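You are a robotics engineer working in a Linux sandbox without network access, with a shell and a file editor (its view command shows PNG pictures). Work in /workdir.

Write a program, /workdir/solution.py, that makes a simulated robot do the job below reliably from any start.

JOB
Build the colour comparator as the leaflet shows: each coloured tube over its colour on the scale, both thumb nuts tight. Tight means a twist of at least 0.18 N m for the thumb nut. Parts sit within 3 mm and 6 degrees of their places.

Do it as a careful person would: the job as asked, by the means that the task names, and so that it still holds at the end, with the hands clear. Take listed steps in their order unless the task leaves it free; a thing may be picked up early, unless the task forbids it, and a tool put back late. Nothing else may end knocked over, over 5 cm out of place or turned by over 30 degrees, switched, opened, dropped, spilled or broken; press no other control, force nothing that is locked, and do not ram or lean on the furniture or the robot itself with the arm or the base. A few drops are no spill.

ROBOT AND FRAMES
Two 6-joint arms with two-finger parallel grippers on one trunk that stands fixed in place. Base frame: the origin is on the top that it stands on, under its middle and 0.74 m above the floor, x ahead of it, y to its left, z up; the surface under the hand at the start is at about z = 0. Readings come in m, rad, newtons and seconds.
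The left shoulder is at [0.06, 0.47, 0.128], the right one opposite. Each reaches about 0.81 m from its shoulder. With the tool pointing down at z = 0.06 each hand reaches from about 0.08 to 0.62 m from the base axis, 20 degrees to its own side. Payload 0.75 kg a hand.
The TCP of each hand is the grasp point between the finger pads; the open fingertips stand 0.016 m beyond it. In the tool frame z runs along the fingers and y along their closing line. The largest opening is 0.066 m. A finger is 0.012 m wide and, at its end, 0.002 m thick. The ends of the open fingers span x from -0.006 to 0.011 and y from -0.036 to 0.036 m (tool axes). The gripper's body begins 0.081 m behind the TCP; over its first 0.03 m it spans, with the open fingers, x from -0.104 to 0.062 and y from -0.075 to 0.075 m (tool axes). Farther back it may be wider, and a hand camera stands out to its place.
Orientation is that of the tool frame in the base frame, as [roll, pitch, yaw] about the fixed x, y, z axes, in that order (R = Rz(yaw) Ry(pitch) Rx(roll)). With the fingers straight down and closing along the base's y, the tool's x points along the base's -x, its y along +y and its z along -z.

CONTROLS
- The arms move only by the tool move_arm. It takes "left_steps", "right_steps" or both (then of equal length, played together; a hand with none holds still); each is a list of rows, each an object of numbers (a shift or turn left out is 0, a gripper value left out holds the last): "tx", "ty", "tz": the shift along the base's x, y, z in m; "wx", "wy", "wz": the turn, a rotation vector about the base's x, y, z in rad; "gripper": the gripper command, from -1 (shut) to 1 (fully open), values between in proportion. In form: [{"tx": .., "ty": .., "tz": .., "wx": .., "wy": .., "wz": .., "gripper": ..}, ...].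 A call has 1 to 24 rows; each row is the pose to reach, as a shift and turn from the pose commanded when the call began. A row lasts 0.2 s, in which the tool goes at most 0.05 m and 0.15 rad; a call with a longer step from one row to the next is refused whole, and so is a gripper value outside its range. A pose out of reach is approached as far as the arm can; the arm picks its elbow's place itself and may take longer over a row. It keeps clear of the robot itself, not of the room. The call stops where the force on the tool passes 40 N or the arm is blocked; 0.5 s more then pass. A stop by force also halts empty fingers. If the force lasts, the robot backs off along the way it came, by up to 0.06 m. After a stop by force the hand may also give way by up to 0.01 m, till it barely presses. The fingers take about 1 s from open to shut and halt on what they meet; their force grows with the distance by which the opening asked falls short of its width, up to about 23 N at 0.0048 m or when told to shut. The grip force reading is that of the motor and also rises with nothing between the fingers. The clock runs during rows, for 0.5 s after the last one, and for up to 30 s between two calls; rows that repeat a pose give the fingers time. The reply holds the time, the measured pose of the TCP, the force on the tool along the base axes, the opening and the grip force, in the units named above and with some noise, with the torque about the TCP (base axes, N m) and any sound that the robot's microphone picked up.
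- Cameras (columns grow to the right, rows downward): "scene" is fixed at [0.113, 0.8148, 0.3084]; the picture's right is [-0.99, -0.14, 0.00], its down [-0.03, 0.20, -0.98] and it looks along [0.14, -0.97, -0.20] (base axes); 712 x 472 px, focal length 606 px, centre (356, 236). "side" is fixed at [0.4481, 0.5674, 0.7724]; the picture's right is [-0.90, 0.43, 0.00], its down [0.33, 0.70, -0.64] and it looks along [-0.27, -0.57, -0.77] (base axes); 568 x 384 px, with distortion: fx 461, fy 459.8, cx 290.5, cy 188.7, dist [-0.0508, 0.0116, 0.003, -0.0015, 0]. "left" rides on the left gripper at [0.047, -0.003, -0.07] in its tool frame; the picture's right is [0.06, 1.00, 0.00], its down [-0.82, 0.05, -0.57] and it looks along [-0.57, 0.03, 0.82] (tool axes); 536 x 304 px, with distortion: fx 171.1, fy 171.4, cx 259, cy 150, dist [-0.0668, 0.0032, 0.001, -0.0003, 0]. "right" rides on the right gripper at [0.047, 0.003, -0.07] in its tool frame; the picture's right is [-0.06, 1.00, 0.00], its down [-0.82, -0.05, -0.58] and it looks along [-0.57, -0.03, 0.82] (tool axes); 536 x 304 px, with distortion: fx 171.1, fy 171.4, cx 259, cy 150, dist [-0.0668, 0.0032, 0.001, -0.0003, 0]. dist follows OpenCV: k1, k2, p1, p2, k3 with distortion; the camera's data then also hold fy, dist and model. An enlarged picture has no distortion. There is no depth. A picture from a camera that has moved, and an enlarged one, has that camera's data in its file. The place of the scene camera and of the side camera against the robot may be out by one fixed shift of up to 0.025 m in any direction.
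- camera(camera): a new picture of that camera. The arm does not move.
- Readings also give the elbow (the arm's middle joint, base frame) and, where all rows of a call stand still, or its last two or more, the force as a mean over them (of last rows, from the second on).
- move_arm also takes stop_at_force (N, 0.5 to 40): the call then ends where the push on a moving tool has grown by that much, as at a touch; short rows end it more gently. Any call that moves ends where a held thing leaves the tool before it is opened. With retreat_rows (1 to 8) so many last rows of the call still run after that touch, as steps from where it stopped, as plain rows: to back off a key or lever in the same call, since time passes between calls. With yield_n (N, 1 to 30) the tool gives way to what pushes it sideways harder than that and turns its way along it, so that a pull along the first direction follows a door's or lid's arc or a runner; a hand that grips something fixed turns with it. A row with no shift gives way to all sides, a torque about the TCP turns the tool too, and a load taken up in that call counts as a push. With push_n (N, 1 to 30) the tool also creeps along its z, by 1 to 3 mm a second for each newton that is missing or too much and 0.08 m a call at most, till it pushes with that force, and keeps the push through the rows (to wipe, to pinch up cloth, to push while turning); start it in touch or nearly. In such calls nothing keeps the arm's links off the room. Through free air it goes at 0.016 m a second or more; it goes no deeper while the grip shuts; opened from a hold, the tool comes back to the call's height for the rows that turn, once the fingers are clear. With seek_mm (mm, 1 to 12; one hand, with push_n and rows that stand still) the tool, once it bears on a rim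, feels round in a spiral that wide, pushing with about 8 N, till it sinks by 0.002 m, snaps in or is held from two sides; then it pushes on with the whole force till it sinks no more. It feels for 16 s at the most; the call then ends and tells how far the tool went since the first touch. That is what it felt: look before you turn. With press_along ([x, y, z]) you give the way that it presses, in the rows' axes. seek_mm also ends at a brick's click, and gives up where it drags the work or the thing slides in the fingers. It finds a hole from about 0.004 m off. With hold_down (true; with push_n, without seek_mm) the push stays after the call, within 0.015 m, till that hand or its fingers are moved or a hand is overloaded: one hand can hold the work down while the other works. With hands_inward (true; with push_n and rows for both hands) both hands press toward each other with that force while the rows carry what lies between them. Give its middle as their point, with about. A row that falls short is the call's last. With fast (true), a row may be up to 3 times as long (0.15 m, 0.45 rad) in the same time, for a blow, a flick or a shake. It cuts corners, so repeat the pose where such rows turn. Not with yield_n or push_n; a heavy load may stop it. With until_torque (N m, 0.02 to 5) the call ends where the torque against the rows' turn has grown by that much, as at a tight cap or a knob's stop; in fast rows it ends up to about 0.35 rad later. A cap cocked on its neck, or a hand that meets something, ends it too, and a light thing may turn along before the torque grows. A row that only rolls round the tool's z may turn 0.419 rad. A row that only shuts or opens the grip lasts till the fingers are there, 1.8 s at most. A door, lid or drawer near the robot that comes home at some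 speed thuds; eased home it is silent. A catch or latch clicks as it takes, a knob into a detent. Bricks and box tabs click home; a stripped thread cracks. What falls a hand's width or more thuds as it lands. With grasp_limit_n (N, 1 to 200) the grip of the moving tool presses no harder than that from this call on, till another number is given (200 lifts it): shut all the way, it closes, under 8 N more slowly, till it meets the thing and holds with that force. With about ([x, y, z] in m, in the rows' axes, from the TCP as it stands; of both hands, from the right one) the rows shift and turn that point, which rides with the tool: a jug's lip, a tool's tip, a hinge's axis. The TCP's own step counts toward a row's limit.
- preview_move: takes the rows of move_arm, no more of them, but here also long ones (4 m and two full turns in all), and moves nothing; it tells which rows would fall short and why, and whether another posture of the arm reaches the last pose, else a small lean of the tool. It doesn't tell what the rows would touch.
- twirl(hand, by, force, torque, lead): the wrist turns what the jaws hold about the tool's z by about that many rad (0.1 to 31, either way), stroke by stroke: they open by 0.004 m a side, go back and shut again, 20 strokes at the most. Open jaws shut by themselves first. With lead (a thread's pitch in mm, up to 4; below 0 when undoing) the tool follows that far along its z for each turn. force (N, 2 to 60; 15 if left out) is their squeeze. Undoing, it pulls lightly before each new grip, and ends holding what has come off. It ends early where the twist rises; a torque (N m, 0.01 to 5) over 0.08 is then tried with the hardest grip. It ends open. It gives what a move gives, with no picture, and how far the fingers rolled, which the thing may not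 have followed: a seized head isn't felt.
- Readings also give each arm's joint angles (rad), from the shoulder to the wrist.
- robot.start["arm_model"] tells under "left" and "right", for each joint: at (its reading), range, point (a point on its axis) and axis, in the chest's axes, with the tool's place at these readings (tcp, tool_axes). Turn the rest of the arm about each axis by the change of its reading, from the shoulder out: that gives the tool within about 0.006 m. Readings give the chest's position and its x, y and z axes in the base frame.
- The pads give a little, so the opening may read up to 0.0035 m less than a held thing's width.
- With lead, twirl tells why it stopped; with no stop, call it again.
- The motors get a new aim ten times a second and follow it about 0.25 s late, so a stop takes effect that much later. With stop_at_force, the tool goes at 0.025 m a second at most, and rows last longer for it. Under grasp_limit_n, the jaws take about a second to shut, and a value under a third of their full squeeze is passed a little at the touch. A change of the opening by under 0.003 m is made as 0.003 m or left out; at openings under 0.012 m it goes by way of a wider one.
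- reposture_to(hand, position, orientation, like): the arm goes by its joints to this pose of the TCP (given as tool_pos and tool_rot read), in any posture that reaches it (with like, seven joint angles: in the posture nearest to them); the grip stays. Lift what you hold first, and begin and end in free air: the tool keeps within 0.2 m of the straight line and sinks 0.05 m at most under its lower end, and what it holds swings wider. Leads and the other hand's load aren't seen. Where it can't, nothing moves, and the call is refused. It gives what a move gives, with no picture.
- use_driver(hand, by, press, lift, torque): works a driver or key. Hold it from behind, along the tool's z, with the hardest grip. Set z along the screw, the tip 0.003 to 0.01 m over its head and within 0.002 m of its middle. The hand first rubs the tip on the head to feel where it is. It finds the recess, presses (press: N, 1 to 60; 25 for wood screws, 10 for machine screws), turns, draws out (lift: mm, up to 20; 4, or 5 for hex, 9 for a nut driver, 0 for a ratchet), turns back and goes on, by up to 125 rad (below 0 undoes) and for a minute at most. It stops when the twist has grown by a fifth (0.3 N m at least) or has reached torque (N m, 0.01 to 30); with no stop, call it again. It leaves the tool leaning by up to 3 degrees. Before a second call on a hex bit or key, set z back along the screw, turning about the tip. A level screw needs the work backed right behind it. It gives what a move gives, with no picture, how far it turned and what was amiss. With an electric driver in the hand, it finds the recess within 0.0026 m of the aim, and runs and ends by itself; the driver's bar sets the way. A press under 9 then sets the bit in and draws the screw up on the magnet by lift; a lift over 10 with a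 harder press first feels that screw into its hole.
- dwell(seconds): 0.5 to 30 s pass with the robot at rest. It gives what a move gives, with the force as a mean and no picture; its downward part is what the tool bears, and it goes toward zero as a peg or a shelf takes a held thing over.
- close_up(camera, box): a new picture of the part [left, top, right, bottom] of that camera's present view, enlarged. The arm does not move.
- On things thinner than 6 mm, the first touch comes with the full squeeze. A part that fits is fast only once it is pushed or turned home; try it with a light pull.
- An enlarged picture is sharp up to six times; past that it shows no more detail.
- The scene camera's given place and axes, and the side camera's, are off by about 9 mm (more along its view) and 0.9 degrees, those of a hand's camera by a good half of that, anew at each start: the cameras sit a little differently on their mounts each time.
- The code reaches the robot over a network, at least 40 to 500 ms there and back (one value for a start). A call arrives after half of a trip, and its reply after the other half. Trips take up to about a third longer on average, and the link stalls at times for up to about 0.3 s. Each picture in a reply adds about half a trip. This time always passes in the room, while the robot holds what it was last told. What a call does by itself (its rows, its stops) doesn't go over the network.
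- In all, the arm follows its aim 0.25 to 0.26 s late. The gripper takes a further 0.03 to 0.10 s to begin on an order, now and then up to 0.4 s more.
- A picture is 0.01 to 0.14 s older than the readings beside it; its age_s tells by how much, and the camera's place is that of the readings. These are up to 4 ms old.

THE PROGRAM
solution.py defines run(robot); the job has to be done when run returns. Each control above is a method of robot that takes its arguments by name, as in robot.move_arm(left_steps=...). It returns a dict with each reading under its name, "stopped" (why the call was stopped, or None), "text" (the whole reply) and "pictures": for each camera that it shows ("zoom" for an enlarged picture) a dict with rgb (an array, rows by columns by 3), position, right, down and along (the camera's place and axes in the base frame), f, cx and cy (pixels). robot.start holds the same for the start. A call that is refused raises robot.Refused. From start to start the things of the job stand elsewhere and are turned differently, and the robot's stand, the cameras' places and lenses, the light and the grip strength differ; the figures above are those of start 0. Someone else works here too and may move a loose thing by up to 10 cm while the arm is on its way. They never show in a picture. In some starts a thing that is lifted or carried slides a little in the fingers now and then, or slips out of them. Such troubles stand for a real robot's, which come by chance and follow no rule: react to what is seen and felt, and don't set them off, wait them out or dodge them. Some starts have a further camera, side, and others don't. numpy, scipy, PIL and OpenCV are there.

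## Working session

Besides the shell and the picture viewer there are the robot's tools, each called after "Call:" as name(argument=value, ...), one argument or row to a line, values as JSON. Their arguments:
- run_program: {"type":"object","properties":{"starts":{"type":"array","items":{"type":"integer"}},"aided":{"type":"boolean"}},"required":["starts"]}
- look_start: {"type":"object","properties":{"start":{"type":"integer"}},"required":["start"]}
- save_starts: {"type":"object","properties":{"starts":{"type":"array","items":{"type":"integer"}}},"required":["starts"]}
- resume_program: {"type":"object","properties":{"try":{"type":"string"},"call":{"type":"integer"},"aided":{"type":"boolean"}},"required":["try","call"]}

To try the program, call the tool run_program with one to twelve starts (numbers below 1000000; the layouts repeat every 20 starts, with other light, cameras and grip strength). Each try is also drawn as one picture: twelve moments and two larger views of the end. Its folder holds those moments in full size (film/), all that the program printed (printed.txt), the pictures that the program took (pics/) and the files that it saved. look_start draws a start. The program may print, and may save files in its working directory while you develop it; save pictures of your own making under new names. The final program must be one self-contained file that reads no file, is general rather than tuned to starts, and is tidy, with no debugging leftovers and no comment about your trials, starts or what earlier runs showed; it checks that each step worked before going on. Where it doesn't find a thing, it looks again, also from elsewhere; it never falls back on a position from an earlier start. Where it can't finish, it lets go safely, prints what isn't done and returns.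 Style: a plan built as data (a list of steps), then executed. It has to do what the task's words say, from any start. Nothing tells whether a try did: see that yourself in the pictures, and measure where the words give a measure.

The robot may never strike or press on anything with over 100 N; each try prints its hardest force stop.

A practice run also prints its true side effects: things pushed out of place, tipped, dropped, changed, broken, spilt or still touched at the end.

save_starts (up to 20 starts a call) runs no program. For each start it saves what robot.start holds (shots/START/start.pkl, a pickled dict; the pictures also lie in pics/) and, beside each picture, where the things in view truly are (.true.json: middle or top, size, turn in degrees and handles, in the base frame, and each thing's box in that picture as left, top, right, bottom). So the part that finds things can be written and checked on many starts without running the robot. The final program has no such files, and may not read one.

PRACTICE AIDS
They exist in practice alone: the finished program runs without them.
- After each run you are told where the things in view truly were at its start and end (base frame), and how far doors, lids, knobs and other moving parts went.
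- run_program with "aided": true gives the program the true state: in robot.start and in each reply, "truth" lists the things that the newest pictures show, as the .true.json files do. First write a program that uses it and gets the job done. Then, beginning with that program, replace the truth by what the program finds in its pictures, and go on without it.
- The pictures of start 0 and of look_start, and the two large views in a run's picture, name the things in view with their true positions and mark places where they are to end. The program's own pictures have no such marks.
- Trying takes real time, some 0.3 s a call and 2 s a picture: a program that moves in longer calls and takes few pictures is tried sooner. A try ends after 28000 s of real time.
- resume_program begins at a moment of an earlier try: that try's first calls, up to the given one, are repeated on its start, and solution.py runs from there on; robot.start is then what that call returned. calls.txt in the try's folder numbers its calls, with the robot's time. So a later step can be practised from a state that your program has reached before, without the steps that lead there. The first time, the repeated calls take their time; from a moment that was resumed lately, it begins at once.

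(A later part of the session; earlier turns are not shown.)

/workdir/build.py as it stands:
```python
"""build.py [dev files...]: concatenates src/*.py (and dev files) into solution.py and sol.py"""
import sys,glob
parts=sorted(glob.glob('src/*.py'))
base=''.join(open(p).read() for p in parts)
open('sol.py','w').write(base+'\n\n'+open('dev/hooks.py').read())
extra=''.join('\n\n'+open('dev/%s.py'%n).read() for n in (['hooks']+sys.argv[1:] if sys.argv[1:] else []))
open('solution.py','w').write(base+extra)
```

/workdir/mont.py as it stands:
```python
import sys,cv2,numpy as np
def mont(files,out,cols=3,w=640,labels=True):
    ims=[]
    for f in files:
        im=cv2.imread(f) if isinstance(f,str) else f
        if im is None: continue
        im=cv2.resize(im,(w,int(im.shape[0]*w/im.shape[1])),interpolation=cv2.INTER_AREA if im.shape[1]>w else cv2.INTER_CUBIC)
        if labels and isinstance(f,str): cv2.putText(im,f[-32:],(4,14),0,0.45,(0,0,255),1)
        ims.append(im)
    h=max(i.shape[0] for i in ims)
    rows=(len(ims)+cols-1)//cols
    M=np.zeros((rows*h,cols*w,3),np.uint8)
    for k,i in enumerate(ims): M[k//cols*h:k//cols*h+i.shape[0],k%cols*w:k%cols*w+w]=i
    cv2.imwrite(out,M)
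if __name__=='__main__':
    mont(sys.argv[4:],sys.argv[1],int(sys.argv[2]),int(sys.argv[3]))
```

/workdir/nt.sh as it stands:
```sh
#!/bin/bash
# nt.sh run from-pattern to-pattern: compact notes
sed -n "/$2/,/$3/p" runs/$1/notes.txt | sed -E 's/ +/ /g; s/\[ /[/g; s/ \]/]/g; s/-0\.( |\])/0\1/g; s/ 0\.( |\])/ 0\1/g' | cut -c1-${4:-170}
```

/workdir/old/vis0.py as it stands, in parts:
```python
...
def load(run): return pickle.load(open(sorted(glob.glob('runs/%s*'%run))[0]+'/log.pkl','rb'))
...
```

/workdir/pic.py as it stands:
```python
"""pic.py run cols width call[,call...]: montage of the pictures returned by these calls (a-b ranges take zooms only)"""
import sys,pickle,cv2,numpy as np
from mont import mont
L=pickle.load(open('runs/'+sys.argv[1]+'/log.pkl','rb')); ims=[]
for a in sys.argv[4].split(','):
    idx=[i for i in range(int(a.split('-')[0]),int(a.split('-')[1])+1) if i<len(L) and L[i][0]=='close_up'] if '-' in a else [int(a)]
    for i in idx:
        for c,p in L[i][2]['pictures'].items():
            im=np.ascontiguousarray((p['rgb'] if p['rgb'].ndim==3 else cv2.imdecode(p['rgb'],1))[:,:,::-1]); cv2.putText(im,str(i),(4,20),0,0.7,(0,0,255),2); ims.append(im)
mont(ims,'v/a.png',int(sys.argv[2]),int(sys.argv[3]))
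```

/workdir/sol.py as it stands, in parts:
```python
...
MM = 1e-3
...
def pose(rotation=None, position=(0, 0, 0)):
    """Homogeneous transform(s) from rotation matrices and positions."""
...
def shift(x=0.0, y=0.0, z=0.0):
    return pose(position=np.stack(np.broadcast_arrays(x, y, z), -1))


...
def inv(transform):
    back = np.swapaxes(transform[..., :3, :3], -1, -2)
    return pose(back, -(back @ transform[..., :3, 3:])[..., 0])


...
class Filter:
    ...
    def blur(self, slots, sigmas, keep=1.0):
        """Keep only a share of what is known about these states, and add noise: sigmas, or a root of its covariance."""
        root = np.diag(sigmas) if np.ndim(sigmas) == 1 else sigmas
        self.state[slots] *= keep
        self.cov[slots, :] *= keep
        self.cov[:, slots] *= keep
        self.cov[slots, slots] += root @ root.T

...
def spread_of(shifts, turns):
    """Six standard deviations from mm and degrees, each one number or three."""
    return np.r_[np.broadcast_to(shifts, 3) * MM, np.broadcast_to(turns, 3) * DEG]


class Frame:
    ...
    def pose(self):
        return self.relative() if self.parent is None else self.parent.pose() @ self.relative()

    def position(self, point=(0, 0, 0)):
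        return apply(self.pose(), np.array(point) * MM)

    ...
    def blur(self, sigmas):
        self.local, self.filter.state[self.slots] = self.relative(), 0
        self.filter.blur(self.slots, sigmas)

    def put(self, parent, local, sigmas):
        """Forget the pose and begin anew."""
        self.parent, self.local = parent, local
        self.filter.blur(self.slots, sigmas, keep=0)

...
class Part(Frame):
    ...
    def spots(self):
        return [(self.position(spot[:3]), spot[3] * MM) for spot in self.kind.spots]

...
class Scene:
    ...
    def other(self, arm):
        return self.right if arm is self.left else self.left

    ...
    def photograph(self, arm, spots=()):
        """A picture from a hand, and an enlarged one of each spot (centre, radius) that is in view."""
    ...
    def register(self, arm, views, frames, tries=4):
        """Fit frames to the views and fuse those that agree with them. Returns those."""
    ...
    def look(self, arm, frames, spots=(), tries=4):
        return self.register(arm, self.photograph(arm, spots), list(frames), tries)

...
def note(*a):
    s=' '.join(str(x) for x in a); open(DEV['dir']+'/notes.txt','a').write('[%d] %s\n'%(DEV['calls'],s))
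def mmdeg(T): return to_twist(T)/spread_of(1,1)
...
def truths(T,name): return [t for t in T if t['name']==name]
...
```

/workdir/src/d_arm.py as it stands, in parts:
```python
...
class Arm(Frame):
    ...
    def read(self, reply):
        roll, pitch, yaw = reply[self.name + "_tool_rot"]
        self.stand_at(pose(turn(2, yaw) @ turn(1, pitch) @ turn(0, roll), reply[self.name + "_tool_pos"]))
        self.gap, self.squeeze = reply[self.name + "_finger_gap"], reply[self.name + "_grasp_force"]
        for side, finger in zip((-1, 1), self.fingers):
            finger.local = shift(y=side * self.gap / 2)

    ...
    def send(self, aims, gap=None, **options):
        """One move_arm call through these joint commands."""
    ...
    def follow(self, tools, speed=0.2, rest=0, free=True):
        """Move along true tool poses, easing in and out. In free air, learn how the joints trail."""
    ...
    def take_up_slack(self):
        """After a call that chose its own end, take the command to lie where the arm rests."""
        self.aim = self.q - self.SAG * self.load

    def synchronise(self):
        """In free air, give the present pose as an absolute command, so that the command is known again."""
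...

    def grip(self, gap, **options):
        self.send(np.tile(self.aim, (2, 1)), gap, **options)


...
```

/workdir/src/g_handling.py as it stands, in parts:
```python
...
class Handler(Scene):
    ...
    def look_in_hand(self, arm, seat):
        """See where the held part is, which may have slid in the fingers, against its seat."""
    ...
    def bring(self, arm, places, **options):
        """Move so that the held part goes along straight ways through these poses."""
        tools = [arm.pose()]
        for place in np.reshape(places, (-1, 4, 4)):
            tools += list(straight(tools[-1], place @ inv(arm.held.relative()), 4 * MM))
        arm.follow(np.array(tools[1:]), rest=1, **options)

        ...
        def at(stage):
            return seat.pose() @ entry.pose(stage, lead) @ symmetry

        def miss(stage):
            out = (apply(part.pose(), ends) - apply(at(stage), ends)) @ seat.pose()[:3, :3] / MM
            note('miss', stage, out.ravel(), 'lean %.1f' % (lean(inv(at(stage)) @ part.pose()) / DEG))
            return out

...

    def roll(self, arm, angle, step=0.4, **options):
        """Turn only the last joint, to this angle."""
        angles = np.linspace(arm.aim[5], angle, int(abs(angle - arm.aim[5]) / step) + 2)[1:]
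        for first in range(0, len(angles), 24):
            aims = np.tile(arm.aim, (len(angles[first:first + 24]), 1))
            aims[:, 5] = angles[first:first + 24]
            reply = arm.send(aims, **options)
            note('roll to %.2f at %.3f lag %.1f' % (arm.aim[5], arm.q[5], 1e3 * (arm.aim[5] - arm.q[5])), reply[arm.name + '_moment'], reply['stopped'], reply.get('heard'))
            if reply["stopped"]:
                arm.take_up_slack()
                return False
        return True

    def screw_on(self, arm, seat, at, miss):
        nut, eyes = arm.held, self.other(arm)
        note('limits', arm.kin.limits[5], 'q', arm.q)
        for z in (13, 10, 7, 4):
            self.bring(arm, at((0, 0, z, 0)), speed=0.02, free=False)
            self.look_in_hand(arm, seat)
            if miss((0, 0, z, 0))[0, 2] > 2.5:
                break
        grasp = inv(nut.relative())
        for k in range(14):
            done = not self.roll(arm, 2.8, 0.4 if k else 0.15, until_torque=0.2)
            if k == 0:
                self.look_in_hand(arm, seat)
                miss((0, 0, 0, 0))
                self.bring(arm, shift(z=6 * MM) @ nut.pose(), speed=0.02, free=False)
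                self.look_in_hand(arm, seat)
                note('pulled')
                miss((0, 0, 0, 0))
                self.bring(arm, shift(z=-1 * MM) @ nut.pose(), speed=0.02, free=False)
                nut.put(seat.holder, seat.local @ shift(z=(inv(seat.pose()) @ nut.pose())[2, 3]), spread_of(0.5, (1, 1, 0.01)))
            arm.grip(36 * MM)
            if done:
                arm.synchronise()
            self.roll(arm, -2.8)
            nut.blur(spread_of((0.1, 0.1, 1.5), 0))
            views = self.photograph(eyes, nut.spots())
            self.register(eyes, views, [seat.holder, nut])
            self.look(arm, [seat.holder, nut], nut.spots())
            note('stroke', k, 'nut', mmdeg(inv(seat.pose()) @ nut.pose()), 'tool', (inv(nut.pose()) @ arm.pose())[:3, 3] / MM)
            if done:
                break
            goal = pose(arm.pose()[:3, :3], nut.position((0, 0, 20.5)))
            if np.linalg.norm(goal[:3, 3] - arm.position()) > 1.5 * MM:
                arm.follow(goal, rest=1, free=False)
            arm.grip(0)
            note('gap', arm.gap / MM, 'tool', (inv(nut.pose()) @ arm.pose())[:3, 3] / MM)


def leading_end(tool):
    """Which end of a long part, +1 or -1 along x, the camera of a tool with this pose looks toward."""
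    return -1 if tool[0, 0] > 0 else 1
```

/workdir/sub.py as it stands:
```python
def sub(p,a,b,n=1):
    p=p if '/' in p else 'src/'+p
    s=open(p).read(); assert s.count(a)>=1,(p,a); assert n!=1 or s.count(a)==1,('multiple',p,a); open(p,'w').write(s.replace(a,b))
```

Call:
run_program(
  starts=[9],
  aided=true,
)

```text
start 9: the program ran to its end; ended at 657 s after 471 calls; force stops 0; side effects: none; picture: runs/016_start9/film.png
truly, at the start (base frame, m): comparator block middle [0.193, -0.062, 0.057], turned -93.0 degrees; red standard tube middle [0.152, 0.228, 0.04], turned -85.0 degrees; orange standard tube middle [0.088, 0.272, 0.04], turned -85.0 degrees; yellow standard tube middle [0.212, 0.233, 0.04], turned -85.0 degrees; green standard tube middle [0.097, 0.173, 0.04], turned -85.0 degrees; teal standard tube middle [0.157, 0.178, 0.04], turned -85.0 degrees; blue standard tube middle [0.092, 0.222, 0.04], turned -85.0 degrees; purple standard tube middle [0.148, 0.278, 0.04], turned -85.0 degrees; long sample cell middle [0.207, 0.283, 0.064], turned -85.0 degrees; long sample cell middle [0.216, 0.184, 0.064], turned -85.0 degrees; milky screen middle [0.204, -0.362, 0.029], turned 169.0 degrees; top bar middle [0.213, -0.315, 0.018], turned 169.0 degrees; thumb nut middle [0.102, -0.179, 0.008], turned -46.0 degrees; thumb nut middle [0.308, -0.041, 0.008], turned -39.0 degrees; leaflet middle [0.502, -0.038, 0.133], turned -98.0 degrees; tube block middle [0.152, 0.228, 0.014], turned -85.0 degrees
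truly, at the end (base frame, m): comparator block middle [0.201, -0.037, 0.057], turned -101.0 degrees; red standard tube middle [0.152, 0.228, 0.04], turned -85.0 degrees; orange standard tube middle [0.088, 0.272, 0.04], turned -85.0 degrees; yellow standard tube middle [0.212, 0.233, 0.04], turned -85.0 degrees; green standard tube middle [0.097, 0.173, 0.04], turned -85.0 degrees; teal standard tube middle [0.157, 0.178, 0.04], turned -85.0 degrees; blue standard tube middle [0.092, 0.222, 0.04], turned -85.0 degrees; purple standard tube middle [0.148, 0.278, 0.04], turned -85.0 degrees; long sample cell middle [0.207, 0.283, 0.064], turned -85.0 degrees; long sample cell middle [0.216, 0.184, 0.064], turned -85.0 degrees; milky screen middle [0.204, -0.362, 0.029], turned 169.0 degrees; top bar middle [0.198, -0.036, 0.098], turned -101.0 degrees; thumb nut middle [0.226, 0.095, 0.111], turned -84.0 degrees; thumb nut middle [0.17, -0.221, 0.012], turned -134.0 degrees; parts rest middle [0.209, -0.337, 0.01], turned 169.0 degrees; tube block middle [0.152, 0.228, 0.014], turned -85.0 degrees
calls 471 cpu 35
```

```bash
cd /workdir && ./nt.sh 016_start9 '== nut' 'XXX' 200 | grep -v 'fit ' | grep -v 'roll to -2.80'| head -100
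```

```text
[87] == nut right strain 3.3 tilt 0 at [0 0 19.5]
[96] grasp err [-0.65 -0.49 0.44 -0.01 0.15 -0.02]
[97] gap 25.0 26.9
[100] in hand [0.32 0.04 -0.73 -0.06 0.12 0] gap 25.0
[107] miss (0, 0, 29, 0) [1.43 -0.3 3.22 1.43 -0.3 3.22] lean 0.1
[109] miss (0, 0, 18.5, 0) [-0.61 1.23 -2.43 -0.61 1.23 -2.43] lean 0.3
[112] miss (0, 0, 18.5, 0) [-0.55 1.35 -2. -0.55 1.35 -2.] lean 0.4
[114] miss (0, 0, 18.5, 0) [-0.56 1.14 2.94 -0.56 1.14 2.94] lean 0.4
[117] miss (0, 0, 18.5, 0) [-0.37 0.94 2.96 -0.37 0.94 2.96] lean 0.2
[119] miss (0, 0, 18.5, 0) [-0.91 0.93 -2.74 -0.91 0.93 -2.74] lean 0.1
[122] miss (0, 0, 18.5, 0) [-1.22 1.11 -2.55 -1.22 1.11 -2.55] lean 0.2
[124] miss (0, 0, 18.5, 0) [-0.75 1.11 -1.29 -0.75 1.11 -1.29] lean 0.1
[127] miss (0, 0, 18.5, 0) [-0.6 0.81 -1.31 -0.6 0.81 -1.31] lean 0.0
[127] limits [-3.05 3.05] q [1.3 0.86 0.51 0.01 1.82 -2.82]
[131] miss (0, 0, 13, 0) [0.13 0.4 0.02 0.13 0.4 0.02] lean 0.1
[135] miss (0, 0, 10, 0) [-0.24 0.5 1.63 -0.24 0.5 1.63] lean 0.1
[139] miss (0, 0, 7, 0) [-0.6 0.53 1.2 -0.6 0.53 1.2] lean 0.1
[143] miss (0, 0, 4, 0) [-0.09 0.03 1.69 -0.09 0.03 1.69] lean 0.2
[144] roll to 0.73 at 0.725 lag 7.9 [-0.28, 0.12, 0.05] None None
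[145] roll to 2.80 at 2.792 lag 8.2 [-0.05, 0.02, 0.09] None None
[148] holder not seen
[148] miss (0, 0, 0, 0) [0.5 -0.38 7.98 0.5 -0.38 7.98] lean 0.6
[152] holder not seen
[152] pulled
[152] miss (0, 0, 0, 0) [0.78 -0.14 9.55 0.78 -0.14 9.55] lean 0.7
[159] stroke 0 nut [-0.1 -0.93 5.23 0.29 0.2 0] tool [1.79 0.17 25.59]
[161] gap 25.0 tool [-0.39 0.21 18.8]
[162] roll to 2.80 at 2.791 lag 8.9 [0.19, 0.1, 0.02] None None
[168] stroke 1 nut [-0.1 -0.93 5.23 0.29 0.2 0] tool [-1.95 -8.56 11.9]
[170] gap 0.0 tool [-2.32 -6.76 21.02]
[171] roll to 2.80 at 2.790 lag 9.5 [-0.19, 0.03, 0.01] None None
[177] stroke 2 nut [-0.1 -0.93 5.23 0.29 0.2 0] tool [-1.93 -12.62 21.58]
[179] gap 0.0 tool [0.64 2.37 21.63]
[180] roll to 2.80 at 2.796 lag 4.4 [-0.02, -0.05, 0.01] None None
[186] stroke 3 nut [-0.1 -0.93 5.23 0.29 0.2 0] tool [1.15 13.7 25.02]
[188] gap 0.0 tool [0.44 7.18 22.94]
[189] roll to 2.80 at 2.792 lag 8.2 [-0.04, 0.05, 0.03] None None
[195] stroke 4 nut [-0.1 -0.93 5.23 0.29 0.2 0] tool [-1.06 -2.55 28.04]
[197] gap 0.0 tool [-0.03 0.06 20.97]
[198] roll to 2.80 at 2.791 lag 9.5 [0.21, -0.08, 0.02] None None
[204] stroke 5 nut [-0.1 -0.93 5.23 0.29 0.2 0] tool [-0.1 0.28 26.57]
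[206] gap 0.0 tool [-0.29 0.87 21.]
[207] roll to 2.80 at 2.794 lag 6.3 [0.04, 0.05, -0.04] None None
[213] stroke 6 nut [-0.1 -0.93 5.23 0.29 0.2 0] tool [0.33 -0.39 23.67]
[215] gap 0.0 tool [-0.12 -0.33 18.25]
[216] roll to 2.80 at 2.794 lag 6.2 [-0.01, 0.05, 0.0] None None
[222] stroke 7 nut [-0.1 -0.93 5.23 0.29 0.2 0] tool [-0.57 -0.25 22.23]
[224] gap 0.0 tool [-0.09 0.09 21.27]
[225] roll to 2.80 at 2.793 lag 6.8 [-0.18, 0.03, -0.01] None None
[231] stroke 8 nut [-0.1 -0.93 5.23 0.29 0.2 0] tool [0.21 -0.38 23.51]
[233] gap 0.0 tool [0.14 -0.29 19.33]
[234] roll to 2.80 at 2.793 lag 6.9 [0.15, 0.03, -0.03] None None
[240] stroke 9 nut [-0.1 -0.93 5.23 0.29 0.2 0] tool [-0.18 -0.51 22.17]
[242] gap 0.0 tool [-0.32 0.09 21.44]
[243] roll to 2.80 at 2.794 lag 5.7 [0.12, -0.1, -0.05] None None
[249] stroke 10 nut [-0.1 -0.93 5.23 0.29 0.2 0] tool [0.56 -0.34 25.91]
[251] gap 0.0 tool [0.33 -0.08 16.78]
[252] roll to 2.80 at 2.794 lag 5.7 [0.13, 0.02, 0.02] None None
[258] stroke 11 nut [-0.1 -0.93 5.23 0.29 0.2 0] tool [0.05 -0.01 14.62]
[260] gap 0.0 tool [-0.46 0.89 21.05]
[261] roll to 2.80 at 2.795 lag 4.9 [-0.16, 0.12, -0.01] None None
[267] stroke 12 nut [-0.1 -0.93 5.23 0.29 0.2 0] tool [-1.23 0.74 19.9]
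[269] gap 0.0 tool [0.35 0.64 20.78]
[270] roll to 2.80 at 2.796 lag 3.6 [-0.16, 0.1, 0.0] None None
[276] stroke 13 nut [-0.1 -0.93 5.23 0.29 0.2 0] tool [1.03 0.49 23.99]
[278] gap 0.0 tool [0.3 0.23 18.28]
[283] seated False [0. 0 0. 0 0. 0]
[283] == nut right strain 2.9 tilt 0 at [0 0 19.5]
[293] grasp err [0.57 -0.86 0.22 0 -0.22 0.14]
[294] gap 23.2 26.7
[297] in hand [-2.06 0.07 -1.39 0 0.46 0] gap 23.2
[304] holder not seen
[304] miss (0, 0, 29, 0) [-0.7 0.87 1.09 -0.7 0.87 1.09] lean 3.6
[306] miss (0, 0, 18.5, 0) [1.19 -0.19 -1.38 1.19 -0.19 -1.38] lean 0.4
[309] holder not seen
[309] miss (0, 0, 18.5, 0) [1.09 0.09 -2.1 1.09 0.09 -2.1] lean 0.7
[311] miss (0, 0, 18.5, 0) [0.25 0.62 -1.72 0.25 0.62 -1.72] lean 0.2
[314] holder not seen
[314] miss (0, 0, 18.5, 0) [0.24 0.69 -1.56 0.24 0.69 -1.56] lean 0.2
[314] limits [-3.05 3.05] q [1.07 -0.09 1.99 0.06 1.35 -2.54]
[318] holder not seen
[318] miss (0, 0, 13, 0) [0.57 -0.56 -0.69 0.57 -0.56 -0.69] lean 0.1
[322] holder not seen
[322] miss (0, 0, 10, 0) [0.33 0.33 -0.87 0.33 0.33 -0.87] lean 0.2
[326] holder not seen
[326] miss (0, 0, 7, 0) [0.08 -0.51 -1.1 0.08 -0.51 -1.1] lean 0.2
[330] holder not seen
[330] miss (0, 0, 4, 0) [0.23 0.22 -1.22 0.23 0.22 -1.22] lean 0.1
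[331] roll to 1.02 at 1.019 lag 3.5 [-0.13, 0.03, 0.05] None None
[332] roll to 2.80 at 2.798 lag 2.4 [0.01, 0.0, 0.03] None None
[335] holder not seen
[335] miss (0, 0, 0, 0) [2.33 -0.22 0.79 2.33 -0.22 0.79] lean 4.3
[339] holder not seen
[339] pulled
[339] miss (0, 0, 0, 0) [2.41 -0.27 9.76 2.41 -0.27 9.76] lean 4.4
[346] stroke 0 nut [0. 0 8.46 0 0. 0] tool [0.95 0.85 15.6]
[348] gap 0.0 tool [-0.34 -0.08 22.47]
[349] roll to 2.80 at 2.797 lag 3.0 [0.24, -0.02, 0.0] None None
[355] stroke 1 nut [0. 0 8.46 0 0. 0] tool [-0.55 -0.21 24.89]
[357] gap 0.0 tool [0.27 -0.34 18.78]
```

```bash
cd /workdir && python3 pic.py 016_start9 4 420 141,142,143,146,147,148,150,151,152,156,157,158; ./nt.sh 016_start9 '^.14[0-9]' '^.16[0-9]' 200 | grep fit | head -20; python3 - <<'EOF'
import pickle
L=pickle.load(open('runs/016_start9/log.pkl','rb'))
last=None
for i,(n,k,r) in enumerate(L):
    for t in r.get('truth') or []:
        if t['name']=='comparator block' and (t['centre'],t['yaw'])!=last: last=(t['centre'],t['yaw']); print(i,n,last)
for i in (140,144,145): print(i,L[i][2]['right_tool_pos'],L[i][2]['right_ft_force'],L[i][2]['t'])
EOF
```

```text
[141] fit 59 0.1s block 0.79/0.67/104 d[0.1 0.2 -0.1 0 0 -0.1]
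[143] fit 60 0.1s block 0.60/0.64/616 d[-0.2 0 0 0 0. 0.1]
[143] fit 61 0.0s nut 0.89/0.89/90 d[0.1 0 -0.2 0 0.1 0]
[146] fit 62 0.0s block 0.78/0.69/95 d[-0.2 -2.1 0.7 -0.2 0.2 0.1]
[148] fit 63 0.1s block 0.49/0.31/613 d[0 0 0.4 0.1 0.1 0.1]
[148] fit 64 0.0s nut 0.75/0.84/40 d[0.1 0 1. 0 0.4 0]
[150] fit 65 0.0s block 0.66/0.45/95 d[-0.3 0.1 0.4 0 0.2 0.1]
[152] fit 66 0.1s block 0.49/0.35/606 d[0.1 -0.1 0.7 0.1 0.2 0.1]
[152] fit 67 0.0s nut 0.85/0.87/40 d[0 0 0.3 0 0.6 0]
[157] fit 68 0.1s block 0.57/0.30/609 d[-0.4 0 0.1 0.1 -0.1 0.2] | nut 0.87/0.88/130 d[-0.7 -0.4 -1.9 0.3 0.2 0]
[159] fit 69 0.1s block 0.88/0.83/134 d[-0.8 -1.2 -2.3 -0.3 0.1 0] | nut 0.95/0.89/166 d[0.1 -1.2 -2.6 -0.2 0.2 0]
0 start ([0.193, -0.062, 0.057], -93.0)
144 move_arm ([0.192, -0.063, 0.058], -93.0)
145 move_arm ([0.192, -0.063, 0.059], -93.0)
153 move_arm ([0.192, -0.062, 0.058], -93.0)
154 move_arm ([0.192, -0.062, 0.057], -93.0)
164 move_arm ([0.211, -0.068, 0.065], -93.0)
167 camera ([0.211, -0.068, 0.066], -93.0)
169 move_arm ([0.21, -0.068, 0.065], -93.0)
170 move_arm ([0.197, -0.068, 0.059], -93.0)
171 move_arm ([0.196, -0.075, 0.057], -94.0)
173 move_arm ([0.198, -0.058, 0.057], -100.0)
182 move_arm ([0.18, -0.045, 0.067], -100.0)
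187 move_arm ([0.176, -0.044, 0.067], -100.0)
188 move_arm ([0.187, -0.046, 0.064], -100.0)
189 move_arm ([0.2, -0.048, 0.057], -99.0)
191 move_arm ([0.201, -0.043, 0.057], -100.0)
208 move_arm ([0.201, -0.042, 0.057], -100.0)
209 move_arm ([0.201, -0.041, 0.057], -101.0)
218 move_arm ([0.201, -0.04, 0.057], -101.0)
253 move_arm ([0.201, -0.039, 0.057], -101.0)
254 move_arm ([0.201, -0.037, 0.057], -101.0)
140 [0.2055, 0.0607, 0.1271] [5.0, 16.3, 1.3] 209.0
144 [0.2038, 0.0602, 0.1288] [2.6, 11.4, -2.2] 215.4
145 [0.2038, 0.0595, 0.1294] [-1.6, -5.7, -6.5] 218.9
```

View /workdir/v/a.png

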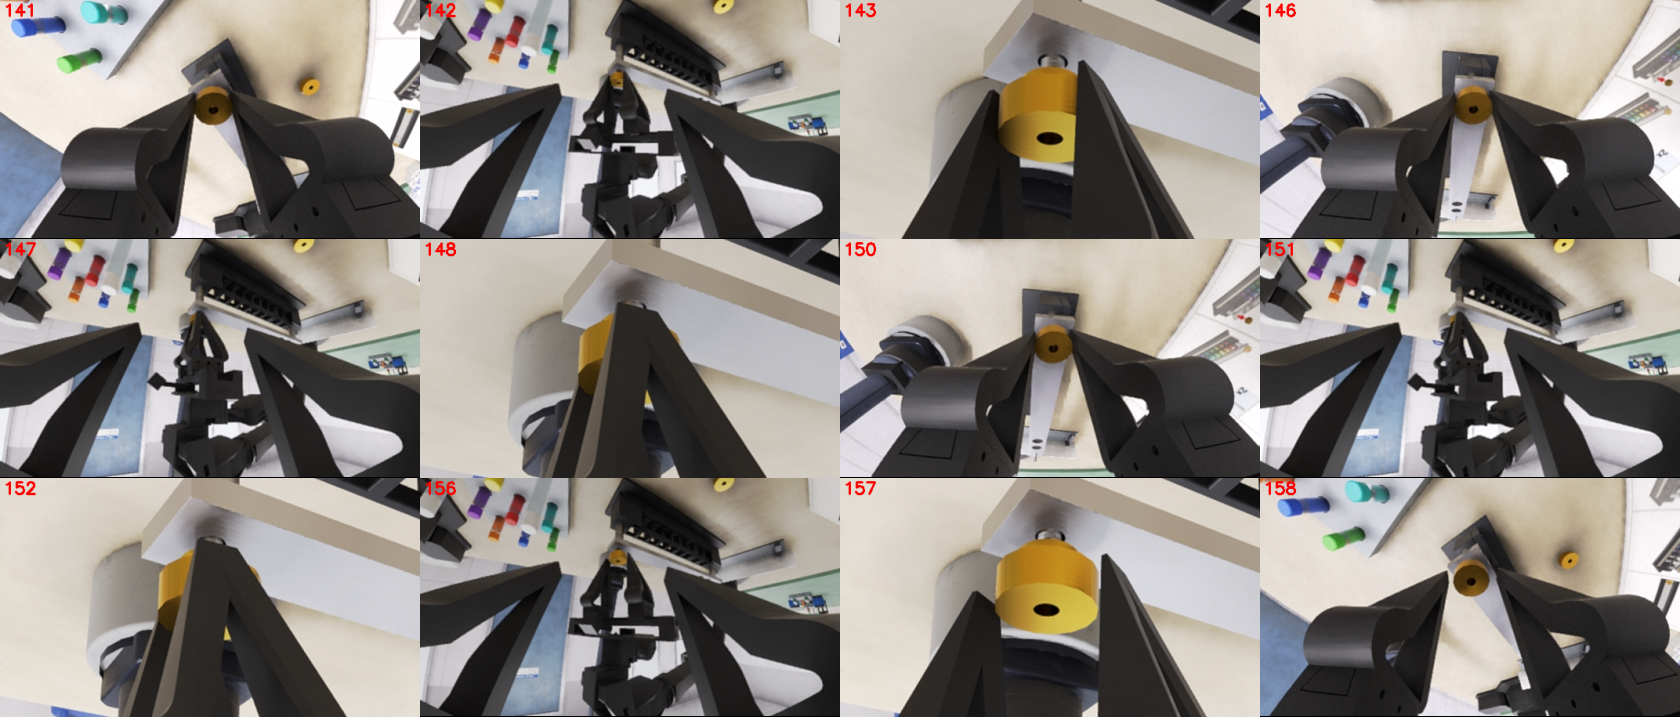

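```bash
cd /workdir && cat dev/servo.py; python3 dev/servo.py runs/016_start9 right 196 262 | cut -c1-190
```

```text
import sys; sys.path.insert(0,'.')
from sol import *
def rd(r,h):
    a,b,c=r[h+'_tool_rot']; return pose(turn(2,c)@turn(1,b)@turn(0,a),r[h+'_tool_pos'])
def moves(run,h):
    L=pickle.load(open(run+'/log.pkl','rb')); kin=Kinematics(L[0][2]['arm_model'][h],np.array([0,0,.128])); C=None; out=[]; q=None
    for i,(name,k,r) in enumerate(L[1:]):
        if name=='reposture_to' and k['hand']==h:
            a,b,c=k['orientation']; C=pose(turn(2,c)@turn(1,b)@turn(0,a),k['position'])
        elif name=='move_arm' and h+'_steps' in k and C is not None:
            Ts=[pose(cv2.Rodrigues(np.array([w['wx'],w['wy'],w['wz']]))[0]@C[:3,:3],C[:3,3]+[w['tx'],w['ty'],w['tz']]) for w in k[h+'_steps']]
            A=kin.inverse(np.array([C]+Ts))[0]; C=Ts[-1]; q1=kin.inverse(rd(r,h))[0]
            out.append(dict(i=i+1,A=A,q0=q,q1=q1,load=kin.gravity(q1),grip='gripper' in k[h+'_steps'][0],opt=len(k)>1))
        if h+'_tool_pos' in r: q=kin.inverse(rd(r,h))[0]
    return out
if __name__=='__main__':
    np.set_printoptions(precision=0,suppress=True,linewidth=200,formatter={'float':lambda x:'%5.0f'%x})
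    for m in moves(sys.argv[1],sys.argv[2])[int(sys.argv[3]):int(sys.argv[4])]:
        print('%3d n%2d'%(m['i'],len(m['A'])-1),'G' if m['grip'] else ' ','dA',(m['A'][-1]-m['A'][0])*1e3,'dq',(m['q1']-m['q0'])*1e3,'trail',(m['q1']-m['A'][-1]-2.4e-3*m['load'])*1e3)
439 n 2 G dA [    0     0     0     0     0     0] dq [    1    -2     1    -1    -1     1] trail [    4    -5     4    -1     1     7]
440 n14   dA [    0    -0     0    -0    -0 -5600] dq [   -2     2    -2     2    -0 -5600] trail [    2    -3     2     0     0     6]
445 n 2 G dA [    0     0     0     0     0     0] dq [   -0     1    -0    -1    -2    -3] trail [    2    -3     2    -1    -2     3]
446 n14   dA [   -0     0    -0     0     0  5600] dq [   -2     0     0    -0    -3  5587] trail [   -0    -2     2    -1    -5    -9]
447 n 2 G dA [    0     0     0     0     0     0] dq [   -0     1    -1     2     1     1] trail [   -1    -2     1     1    -5    -8]
448 n14   dA [    0    -0     0    -0    -0 -5600] dq [    0     1    -1    -1     4 -5587] trail [   -1    -1     1     0    -0     5]
453 n 2   dA [    3   -24    14    -0    -5    11] dq [    4   -10     3    -1    -0     2] trail [    0    13   -10    -1     4    -3]
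454 n 2 G dA [    0     0     0     0     0     0] dq [    2    -1     1    -2    -0    10] trail [    2    12    -9    -3     4     7]
455 n14   dA [   -0     0    -0     0     0  5589] dq [   -1    -4     4     1    -0  5583] trail [    1     8    -5    -3     4     0]
456 n 2 G dA [    0     0     0     0     0     0] dq [    1    -1     1     2    -1    -2] trail [    2     7    -4    -1     3    -2]
457 n14   dA [    0    -0     0    -0    -0 -5600] dq [   -2    -1     1     1    -5 -5589] trail [   -0     6    -3    -0    -2     9]
462 n 2   dA [   -0    19     9    -0   -14     0] dq [    0     8     7     1   -11   -12] trail [    0    -5    -5     1     2    -2]
463 n 2 G dA [    0     0     0     0     0     0] dq [    1     1     2    -3    -2     5] trail [    1    -4    -4    -2    -1     2]
464 n 2 G dA [    0     0     0     0     0     0] dq [   -0     1    -0     1    -1    -0] trail [    1    -3    -4    -1    -2     2]
465 n 7   dA [    0   -53   -81    -4   102    10] dq [   -1   -42   -68     0    96     9] trail [    0     9     8     3    -7     0]
470 n24   dA [ -708  -231   -53   -54   228  2336] dq [ -710  -222   -47   -51   228  2328] trail [   -1    11     5     1    -0    -7]
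471 n 6   dA [ -142   -35   -21    -0    66   470] dq [ -137   -42   -20    -1    62   476] trail [    4     5     6    -0    -4    -1]
```

```bash
cd /workdir && python3 - <<'EOF'
from sub import sub
sub('d_arm.py','''    def grip(self, gap, **options):
        self.send(np.tile(self.aim, (2, 1)), gap, **options)
''','''    def relax(self):
        """Take the allowance for friction out of the command, so that shaking does not make the arm creep."""
        self.send(np.tile(self.q - self.SAG * self.load, (2, 1)))

    def grip(self, gap, **options):
        self.send(np.tile(self.aim, (2, 1)), gap, **options)

    def roll(self, angle, step, **options):
        """Turn only the last joint to this angle, by at most step a row. Returns the last reply."""
        count = int(abs(angle - self.aim[5]) / step) + 1
        aims = np.tile(self.aim, (count, 1))
        aims[:, 5] = np.linspace(self.aim[5], angle, count + 1)[1:]
        for first in range(0, count, 24):
            reply = self.send(aims[first:first + 24], **options)
            if reply["stopped"]:
                self.take_up_slack()
                break
        return reply
''')
f='g_handling.py'
s=open('src/'+f).read(); a=s.index("    def roll("); b=s.index("def leading_end")
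s=s[:a]+'''    def screw_on(self, arm, seat, at, miss):
        nut, eyes = arm.held, self.other(arm)

        def report(tag, reply):
            T = self.robot.last_truth
            n = min(truths(T, 'thumb nut'), key=lambda t: np.linalg.norm(t['centre'] - seat.pose()[:3, 3]))
            b = (truths(T, 'comparator block') + [dict(centre=0, yaw=0)])[0]
            note(tag, 'q %.3f lag %.1f' % (arm.q[5], 1e3 * (arm.aim[5] - arm.q[5])), reply[arm.name + '_moment'][2], 'gap %.1f %.1f' % (arm.gap / MM, arm.squeeze), reply['stopped'], reply.get('heard'), n['centre'], n['yaw'], b['centre'], b['yaw'])

        for z in (12, 7, 3, 0):
            self.bring(arm, at((0, 0, z, 0)), speed=0.02, free=False)
            self.look_in_hand(arm, seat)
            if miss((0, 0, 0, 0))[0, 2] < 6.5:
                break
        arm.relax()
        arm.grip(38 * MM)
        arm.held = None
        nut.put(seat.holder, seat.local @ shift(z=5.5 * MM), spread_of((0.4, 0.4, 2), (1, 1, 0.01)))
        for k in range(12):
            arm.roll(-2.8, 0.4)
            for _ in range(3):
                nut.blur(spread_of((0.05, 0.05, 0.7), 0))
                seat.holder.blur(spread_of((0.3, 0.3, 0), (0, 0, 0.1)))
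                self.register(eyes, self.photograph(eyes, nut.spots()), [seat.holder, nut])
                self.look(arm, [seat.holder, nut], nut.spots())
                off = (inv(nut.pose()) @ arm.pose())[:3, 3] / MM - (0, 0, 22)
                note('stroke', k, 'nut', mmdeg(inv(seat.pose()) @ nut.pose())[:3], 'tool', off)
                if np.linalg.norm(off * (1, 1, 0.5)) < 1.3:
                    break
                arm.follow(pose(arm.pose()[:3, :3], nut.position((0, 0, 22))), rest=1, free=False)
                arm.relax()
            arm.grip(0, grasp_limit_n=10)
            reply = arm.roll(2.6, 0.3, until_torque=0.1)
            report('rolled', reply)
            if reply['stopped']:
                break
            arm.grip(38 * MM)
        arm.grip(38 * MM, grasp_limit_n=200)
        arm.synchronise()
        arm.grip(0)
        for k in range(30):
            aims = np.tile(arm.aim + (0, 0, 0, 0, 0, 0.015), (3, 1))
            report('tighten', arm.send(aims))
        arm.held = nut


'''+s[b:]
open('src/'+f,'w').write(s)
EOF
python3 build.py aided x2
```

```text
(no output)
```

Call:
run_program(
  starts=[9],
  aided=true,
)

```text
start 9: the program ran to its end; ended at 593 s after 451 calls; force stops 0; side effects: none; picture: runs/017_start9/film.png
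truly, at the start (base frame, m): comparator block middle [0.193, -0.062, 0.057], turned -93.0 degrees; red standard tube middle [0.152, 0.228, 0.04], turned -85.0 degrees; orange standard tube middle [0.088, 0.272, 0.04], turned -85.0 degrees; yellow standard tube middle [0.212, 0.233, 0.04], turned -85.0 degrees; green standard tube middle [0.097, 0.173, 0.04], turned -85.0 degrees; teal standard tube middle [0.157, 0.178, 0.04], turned -85.0 degrees; blue standard tube middle [0.092, 0.222, 0.04], turned -85.0 degrees; purple standard tube middle [0.148, 0.278, 0.04], turned -85.0 degrees; long sample cell middle [0.207, 0.283, 0.064], turned -85.0 degrees; long sample cell middle [0.216, 0.184, 0.064], turned -85.0 degrees; milky screen middle [0.204, -0.362, 0.029], turned 169.0 degrees; top bar middle [0.213, -0.315, 0.018], turned 169.0 degrees; thumb nut middle [0.102, -0.179, 0.008], turned -46.0 degrees; thumb nut middle [0.308, -0.041, 0.008], turned -39.0 degrees; leaflet middle [0.502, -0.038, 0.133], turned -98.0 degrees; tube block middle [0.152, 0.228, 0.014], turned -85.0 degrees
truly, at the end (base frame, m): comparator block middle [0.191, -0.067, 0.057], turned -93.0 degrees; red standard tube middle [0.152, 0.228, 0.04], turned -85.0 degrees; orange standard tube middle [0.088, 0.272, 0.04], turned -85.0 degrees; yellow standard tube middle [0.212, 0.233, 0.04], turned -85.0 degrees; green standard tube middle [0.097, 0.173, 0.04], turned -85.0 degrees; teal standard tube middle [0.157, 0.178, 0.04], turned -85.0 degrees; blue standard tube middle [0.092, 0.222, 0.04], turned -85.0 degrees; purple standard tube middle [0.148, 0.278, 0.04], turned -85.0 degrees; long sample cell middle [0.207, 0.283, 0.064], turned -85.0 degrees; long sample cell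 middle [0.216, 0.184, 0.064], turned -85.0 degrees; milky screen middle [0.204, -0.362, 0.029], turned 169.0 degrees; top bar middle [0.188, -0.068, 0.097], turned -93.0 degrees; thumb nut middle [0.197, 0.067, 0.109], turned 120.0 degrees; thumb nut middle [0.181, -0.201, 0.109], turned 84.0 degrees; parts rest middle [0.209, -0.337, 0.01], turned 169.0 degrees; tube block middle [0.152, 0.228, 0.014], turned -85.0 degrees
calls 451 cpu 26
```

```bash
cd /workdir && ./nt.sh 017_start9 '== nut' 'XXX' 170 | grep -v 'fit ' | grep -v '18.5'| head -75
```

```text
[102] == nut right strain 3.1 tilt 0 at [0 0 19.5]
[111] grasp err [0.29 -0.32 0.09 0.17 0.09 0.13]
[112] gap 25.0 27.1
[115] in hand [-0.43 0.05 -0.35 -0.09 -0.21 0] gap 25.0
[122] miss (0, 0, 29, 0) [0.37 -1.1 1.53 0.37 -1.1 1.53] lean 0.1
[136] miss (0, 0, 0, 0) [0.15 0.74 10.95 0.15 0.74 10.95] lean 0.3
[140] miss (0, 0, 0, 0) [-0.04 -0.04 5.67 -0.04 -0.04 5.67] lean 0.2
[147] stroke 0 nut [0.54 -0.29 5.12] tool [0.01 -0.03 -2.89]
[153] stroke 0 nut [0.63 -0.34 5.03] tool [0.19 -0.07 -1.85]
[155] rolled q 2.598 lag 2.3 0.02 gap 23.6 7.5 None None [0.197, 0.072, 0.114] -140.0 [0.193, -0.062, 0.057] -93.0
[161] stroke 1 nut [0.68 -0.37 4.38] tool [-0.03 -0.16 0.15]
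[163] rolled q 2.595 lag 5.4 0.04 gap 23.6 8.4 None None [0.197, 0.072, 0.113] -94.0 [0.193, -0.062, 0.057] -93.0
[169] stroke 2 nut [0.68 -0.39 3.52] tool [-0.41 0.28 1.63]
[171] rolled q 2.596 lag 4.2 0.01 gap 23.6 8.0 None None [0.197, 0.072, 0.113] -49.0 [0.192, -0.062, 0.058] -93.0
[177] stroke 3 nut [0.62 -0.36 2.95] tool [-0.29 0.29 0.23]
[179] rolled q 2.593 lag 7.4 0.05 gap 23.6 8.4 None None [0.197, 0.072, 0.112] -3.0 [0.192, -0.062, 0.057] -93.0
[185] stroke 4 nut [0.6 -0.4 1.97] tool [-0.45 0.05 -1.93]
[187] rolled q 2.594 lag 5.8 0.03 gap 24.2 7.8 None None [0.197, 0.071, 0.111] 46.0 [0.192, -0.062, 0.058] -93.0
[193] stroke 5 nut [0.59 -0.43 0.88] tool [-0.74 -0.43 3.55]
[199] stroke 5 nut [0.57 -0.46 0.72] tool [0.64 -0.09 0.97]
[201] rolled q 2.593 lag 7.1 0.06 gap 25.0 8.1 None None [0.196, 0.072, 0.11] 95.0 [0.192, -0.062, 0.057] -93.0
[207] stroke 6 nut [0.56 -0.5 0.09] tool [0.05 0.52 -2.5]
[213] stroke 6 nut [0.54 -0.53 -0.1] tool [0.17 0.52 1.31]
[215] rolled q 2.589 lag 10.6 0.06 gap 25.4 8.2 None None [0.196, 0.071, 0.11] 147.0 [0.192, -0.062, 0.058] -93.0
[221] stroke 7 nut [0.52 -0.52 -0.99] tool [-0.2 -0.17 4.09]
[227] stroke 7 nut [0.5 -0.54 -1.11] tool [0.99 0.17 0.87]
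[229] rolled q -2.067 lag -0.0 -0.06 gap 24.2 8.4 stopped in row 4 (right hand): the torque grew by the amount asked; the commanded pose is now the measured one None [0.1
[233] tighten q -2.069 lag 15.3 0.18 gap 23.6 26.9 None None [0.196, 0.071, 0.109] 134.0 [0.192, -0.063, 0.057] -93.0
[234] tighten q -2.067 lag 28.4 0.18 gap 23.6 26.8 None None [0.196, 0.071, 0.109] 133.0 [0.192, -0.063, 0.057] -93.0
[235] tighten q -2.043 lag 18.9 0.2 gap 23.6 27.2 None None [0.197, 0.071, 0.109] 132.0 [0.192, -0.063, 0.057] -93.0
[236] tighten q -2.031 lag 22.5 0.21 gap 23.6 27.1 None None [0.197, 0.071, 0.109] 131.0 [0.192, -0.063, 0.057] -93.0
[237] tighten q -2.020 lag 26.3 0.25 gap 23.6 27.2 None None [0.196, 0.071, 0.109] 131.0 [0.192, -0.063, 0.057] -93.0
[238] tighten q -2.007 lag 28.4 0.25 gap 23.6 26.9 None None [0.196, 0.071, 0.109] 130.0 [0.192, -0.063, 0.057] -93.0
[239] tighten q -1.992 lag 27.7 0.19 gap 23.6 27.3 None None [0.197, 0.071, 0.109] 129.0 [0.192, -0.063, 0.057] -93.0
[240] tighten q -1.981 lag 31.7 0.25 gap 23.6 26.9 None None [0.197, 0.071, 0.109] 128.0 [0.192, -0.063, 0.057] -93.0
[241] tighten q -1.966 lag 32.2 0.29 gap 23.6 27.1 None None [0.197, 0.071, 0.109] 128.0 [0.192, -0.063, 0.057] -93.0
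[242] tighten q -1.959 lag 39.9 0.31 gap 23.6 26.5 None None [0.197, 0.071, 0.109] 127.0 [0.192, -0.063, 0.057] -93.0
[243] tighten q -1.940 lag 35.6 0.3 gap 23.6 27.2 None None [0.197, 0.071, 0.109] 126.0 [0.192, -0.063, 0.057] -93.0
[244] tighten q -1.931 lag 41.6 0.33 gap 23.6 27.2 None None [0.197, 0.071, 0.109] 126.0 [0.192, -0.063, 0.057] -93.0
[245] tighten q -1.915 lag 41.2 0.33 gap 23.6 27.2 None None [0.197, 0.071, 0.109] 125.0 [0.192, -0.063, 0.057] -93.0
[246] tighten q -1.897 lag 37.7 0.36 gap 23.8 27.0 None None [0.197, 0.071, 0.109] 125.0 [0.192, -0.063, 0.057] -93.0
[247] tighten q -1.882 lag 38.1 0.35 gap 23.8 26.7 None None [0.197, 0.071, 0.109] 124.0 [0.192, -0.063, 0.057] -93.0
[248] tighten q -1.866 lag 36.8 0.32 gap 23.8 27.1 None None [0.197, 0.071, 0.109] 124.0 [0.192, -0.063, 0.057] -93.0
[249] tighten q -1.854 lag 40.2 0.32 gap 24.0 26.9 None None [0.197, 0.071, 0.109] 124.0 [0.192, -0.063, 0.057] -93.0
[250] tighten q -1.836 lag 37.3 0.35 gap 24.0 26.8 None None [0.197, 0.071, 0.109] 123.0 [0.192, -0.063, 0.057] -93.0
[251] tighten q -1.819 lag 35.4 0.28 gap 24.0 27.1 None None [0.197, 0.071, 0.109] 123.0 [0.192, -0.063, 0.057] -93.0
[252] tighten q -1.806 lag 36.6 0.3 gap 24.0 27.2 None None [0.197, 0.071, 0.109] 123.0 [0.192, -0.063, 0.057] -93.0
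[253] tighten q -1.792 lag 37.7 0.3 gap 24.2 27.2 None None [0.196, 0.071, 0.109] 123.0 [0.192, -0.063, 0.057] -93.0
[254] tighten q -1.773 lag 34.3 0.29 gap 24.2 27.0 None None [0.196, 0.071, 0.109] 122.0 [0.192, -0.063, 0.057] -93.0
[255] tighten q -1.757 lag 33.3 0.31 gap 24.4 26.9 None None [0.196, 0.071, 0.109] 122.0 [0.192, -0.063, 0.057] -93.0
[256] tighten q -1.745 lag 35.8 0.29 gap 24.4 26.8 None None [0.196, 0.071, 0.109] 122.0 [0.192, -0.063, 0.057] -93.0
[257] tighten q -1.731 lag 37.0 0.31 gap 24.4 27.1 None None [0.196, 0.071, 0.109] 122.0 [0.192, -0.063, 0.057] -93.0
[258] tighten q -1.712 lag 33.5 0.28 gap 24.4 26.7 None None [0.196, 0.071, 0.109] 122.0 [0.192, -0.063, 0.057] -93.0
[259] tighten q -1.695 lag 31.2 0.27 gap 24.4 26.9 None None [0.196, 0.071, 0.109] 121.0 [0.192, -0.063, 0.057] -93.0
[260] tighten q -1.674 lag 24.7 0.26 gap 24.4 27.2 None None [0.196, 0.071, 0.109] 121.0 [0.192, -0.063, 0.057] -93.0
[261] tighten q -1.667 lag 32.6 0.23 gap 24.4 26.5 None None [0.196, 0.071, 0.109] 121.0 [0.192, -0.063, 0.057] -93.0
[262] tighten q -1.641 lag 22.0 0.22 gap 24.4 27.0 None None [0.196, 0.071, 0.109] 121.0 [0.192, -0.063, 0.057] -93.0
[267] seated True [-0.57 -0.42 1.99 0.01 0.07 0]
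[267] == nut right strain 2.7 tilt 0 at [0 0 19.5]
[276] grasp err [-0.42 0.21 -0.38 0.27 -0.2 0.07]
[277] gap 23.2 27.3
[280] in hand [0.18 0.06 -0.22 0.01 0.39 0] gap 23.2
[287] miss (0, 0, 29, 0) [-0.57 0.88 0.73 -0.57 0.88 0.73] lean 1.2
[296] miss (0, 0, 0, 0) [-0.14 0.77 13.85 -0.14 0.77 13.85] lean 0.3
[300] miss (0, 0, 0, 0) [-0.2 -0.72 6.66 -0.2 -0.72 6.66] lean 0.5
[304] miss (0, 0, 0, 0) [-0.23 -0.19 5.79 -0.23 -0.19 5.79] lean 0.1
[311] stroke 0 nut [0.04 -0.51 5.3] tool [-0.12 -0.19 -2.66]
[317] stroke 0 nut [0.05 -0.54 5.33] tool [-1.08 0.24 1.99]
[323] stroke 0 nut [0.09 -0.56 5.45] tool [0.05 -0.43 -0.06]
[325] rolled q 2.591 lag 9.3 0.04 gap 23.6 8.0 None None [0.182, -0.198, 0.114] 164.0 [0.191, -0.065, 0.057] -93.0
[331] stroke 1 nut [0.1 -0.62 5.12] tool [-1.5 1.28 0.66]
[337] stroke 1 nut [0.1 -0.6 5.11] tool [-1.21 0.03 1.65]
[343] stroke 1 nut [0.11 -0.6 5.04] tool [-0.82 -0.06 1.46]
[345] rolled q 2.600 lag 0.3 0.01 gap 23.8 8.4 None None [0.182, -0.198, 0.113] -148.0 [0.191, -0.064, 0.057] -93.0
[351] stroke 2 nut [0.09 -0.6 4.57] tool [-1.41 0.15 2.38]
```

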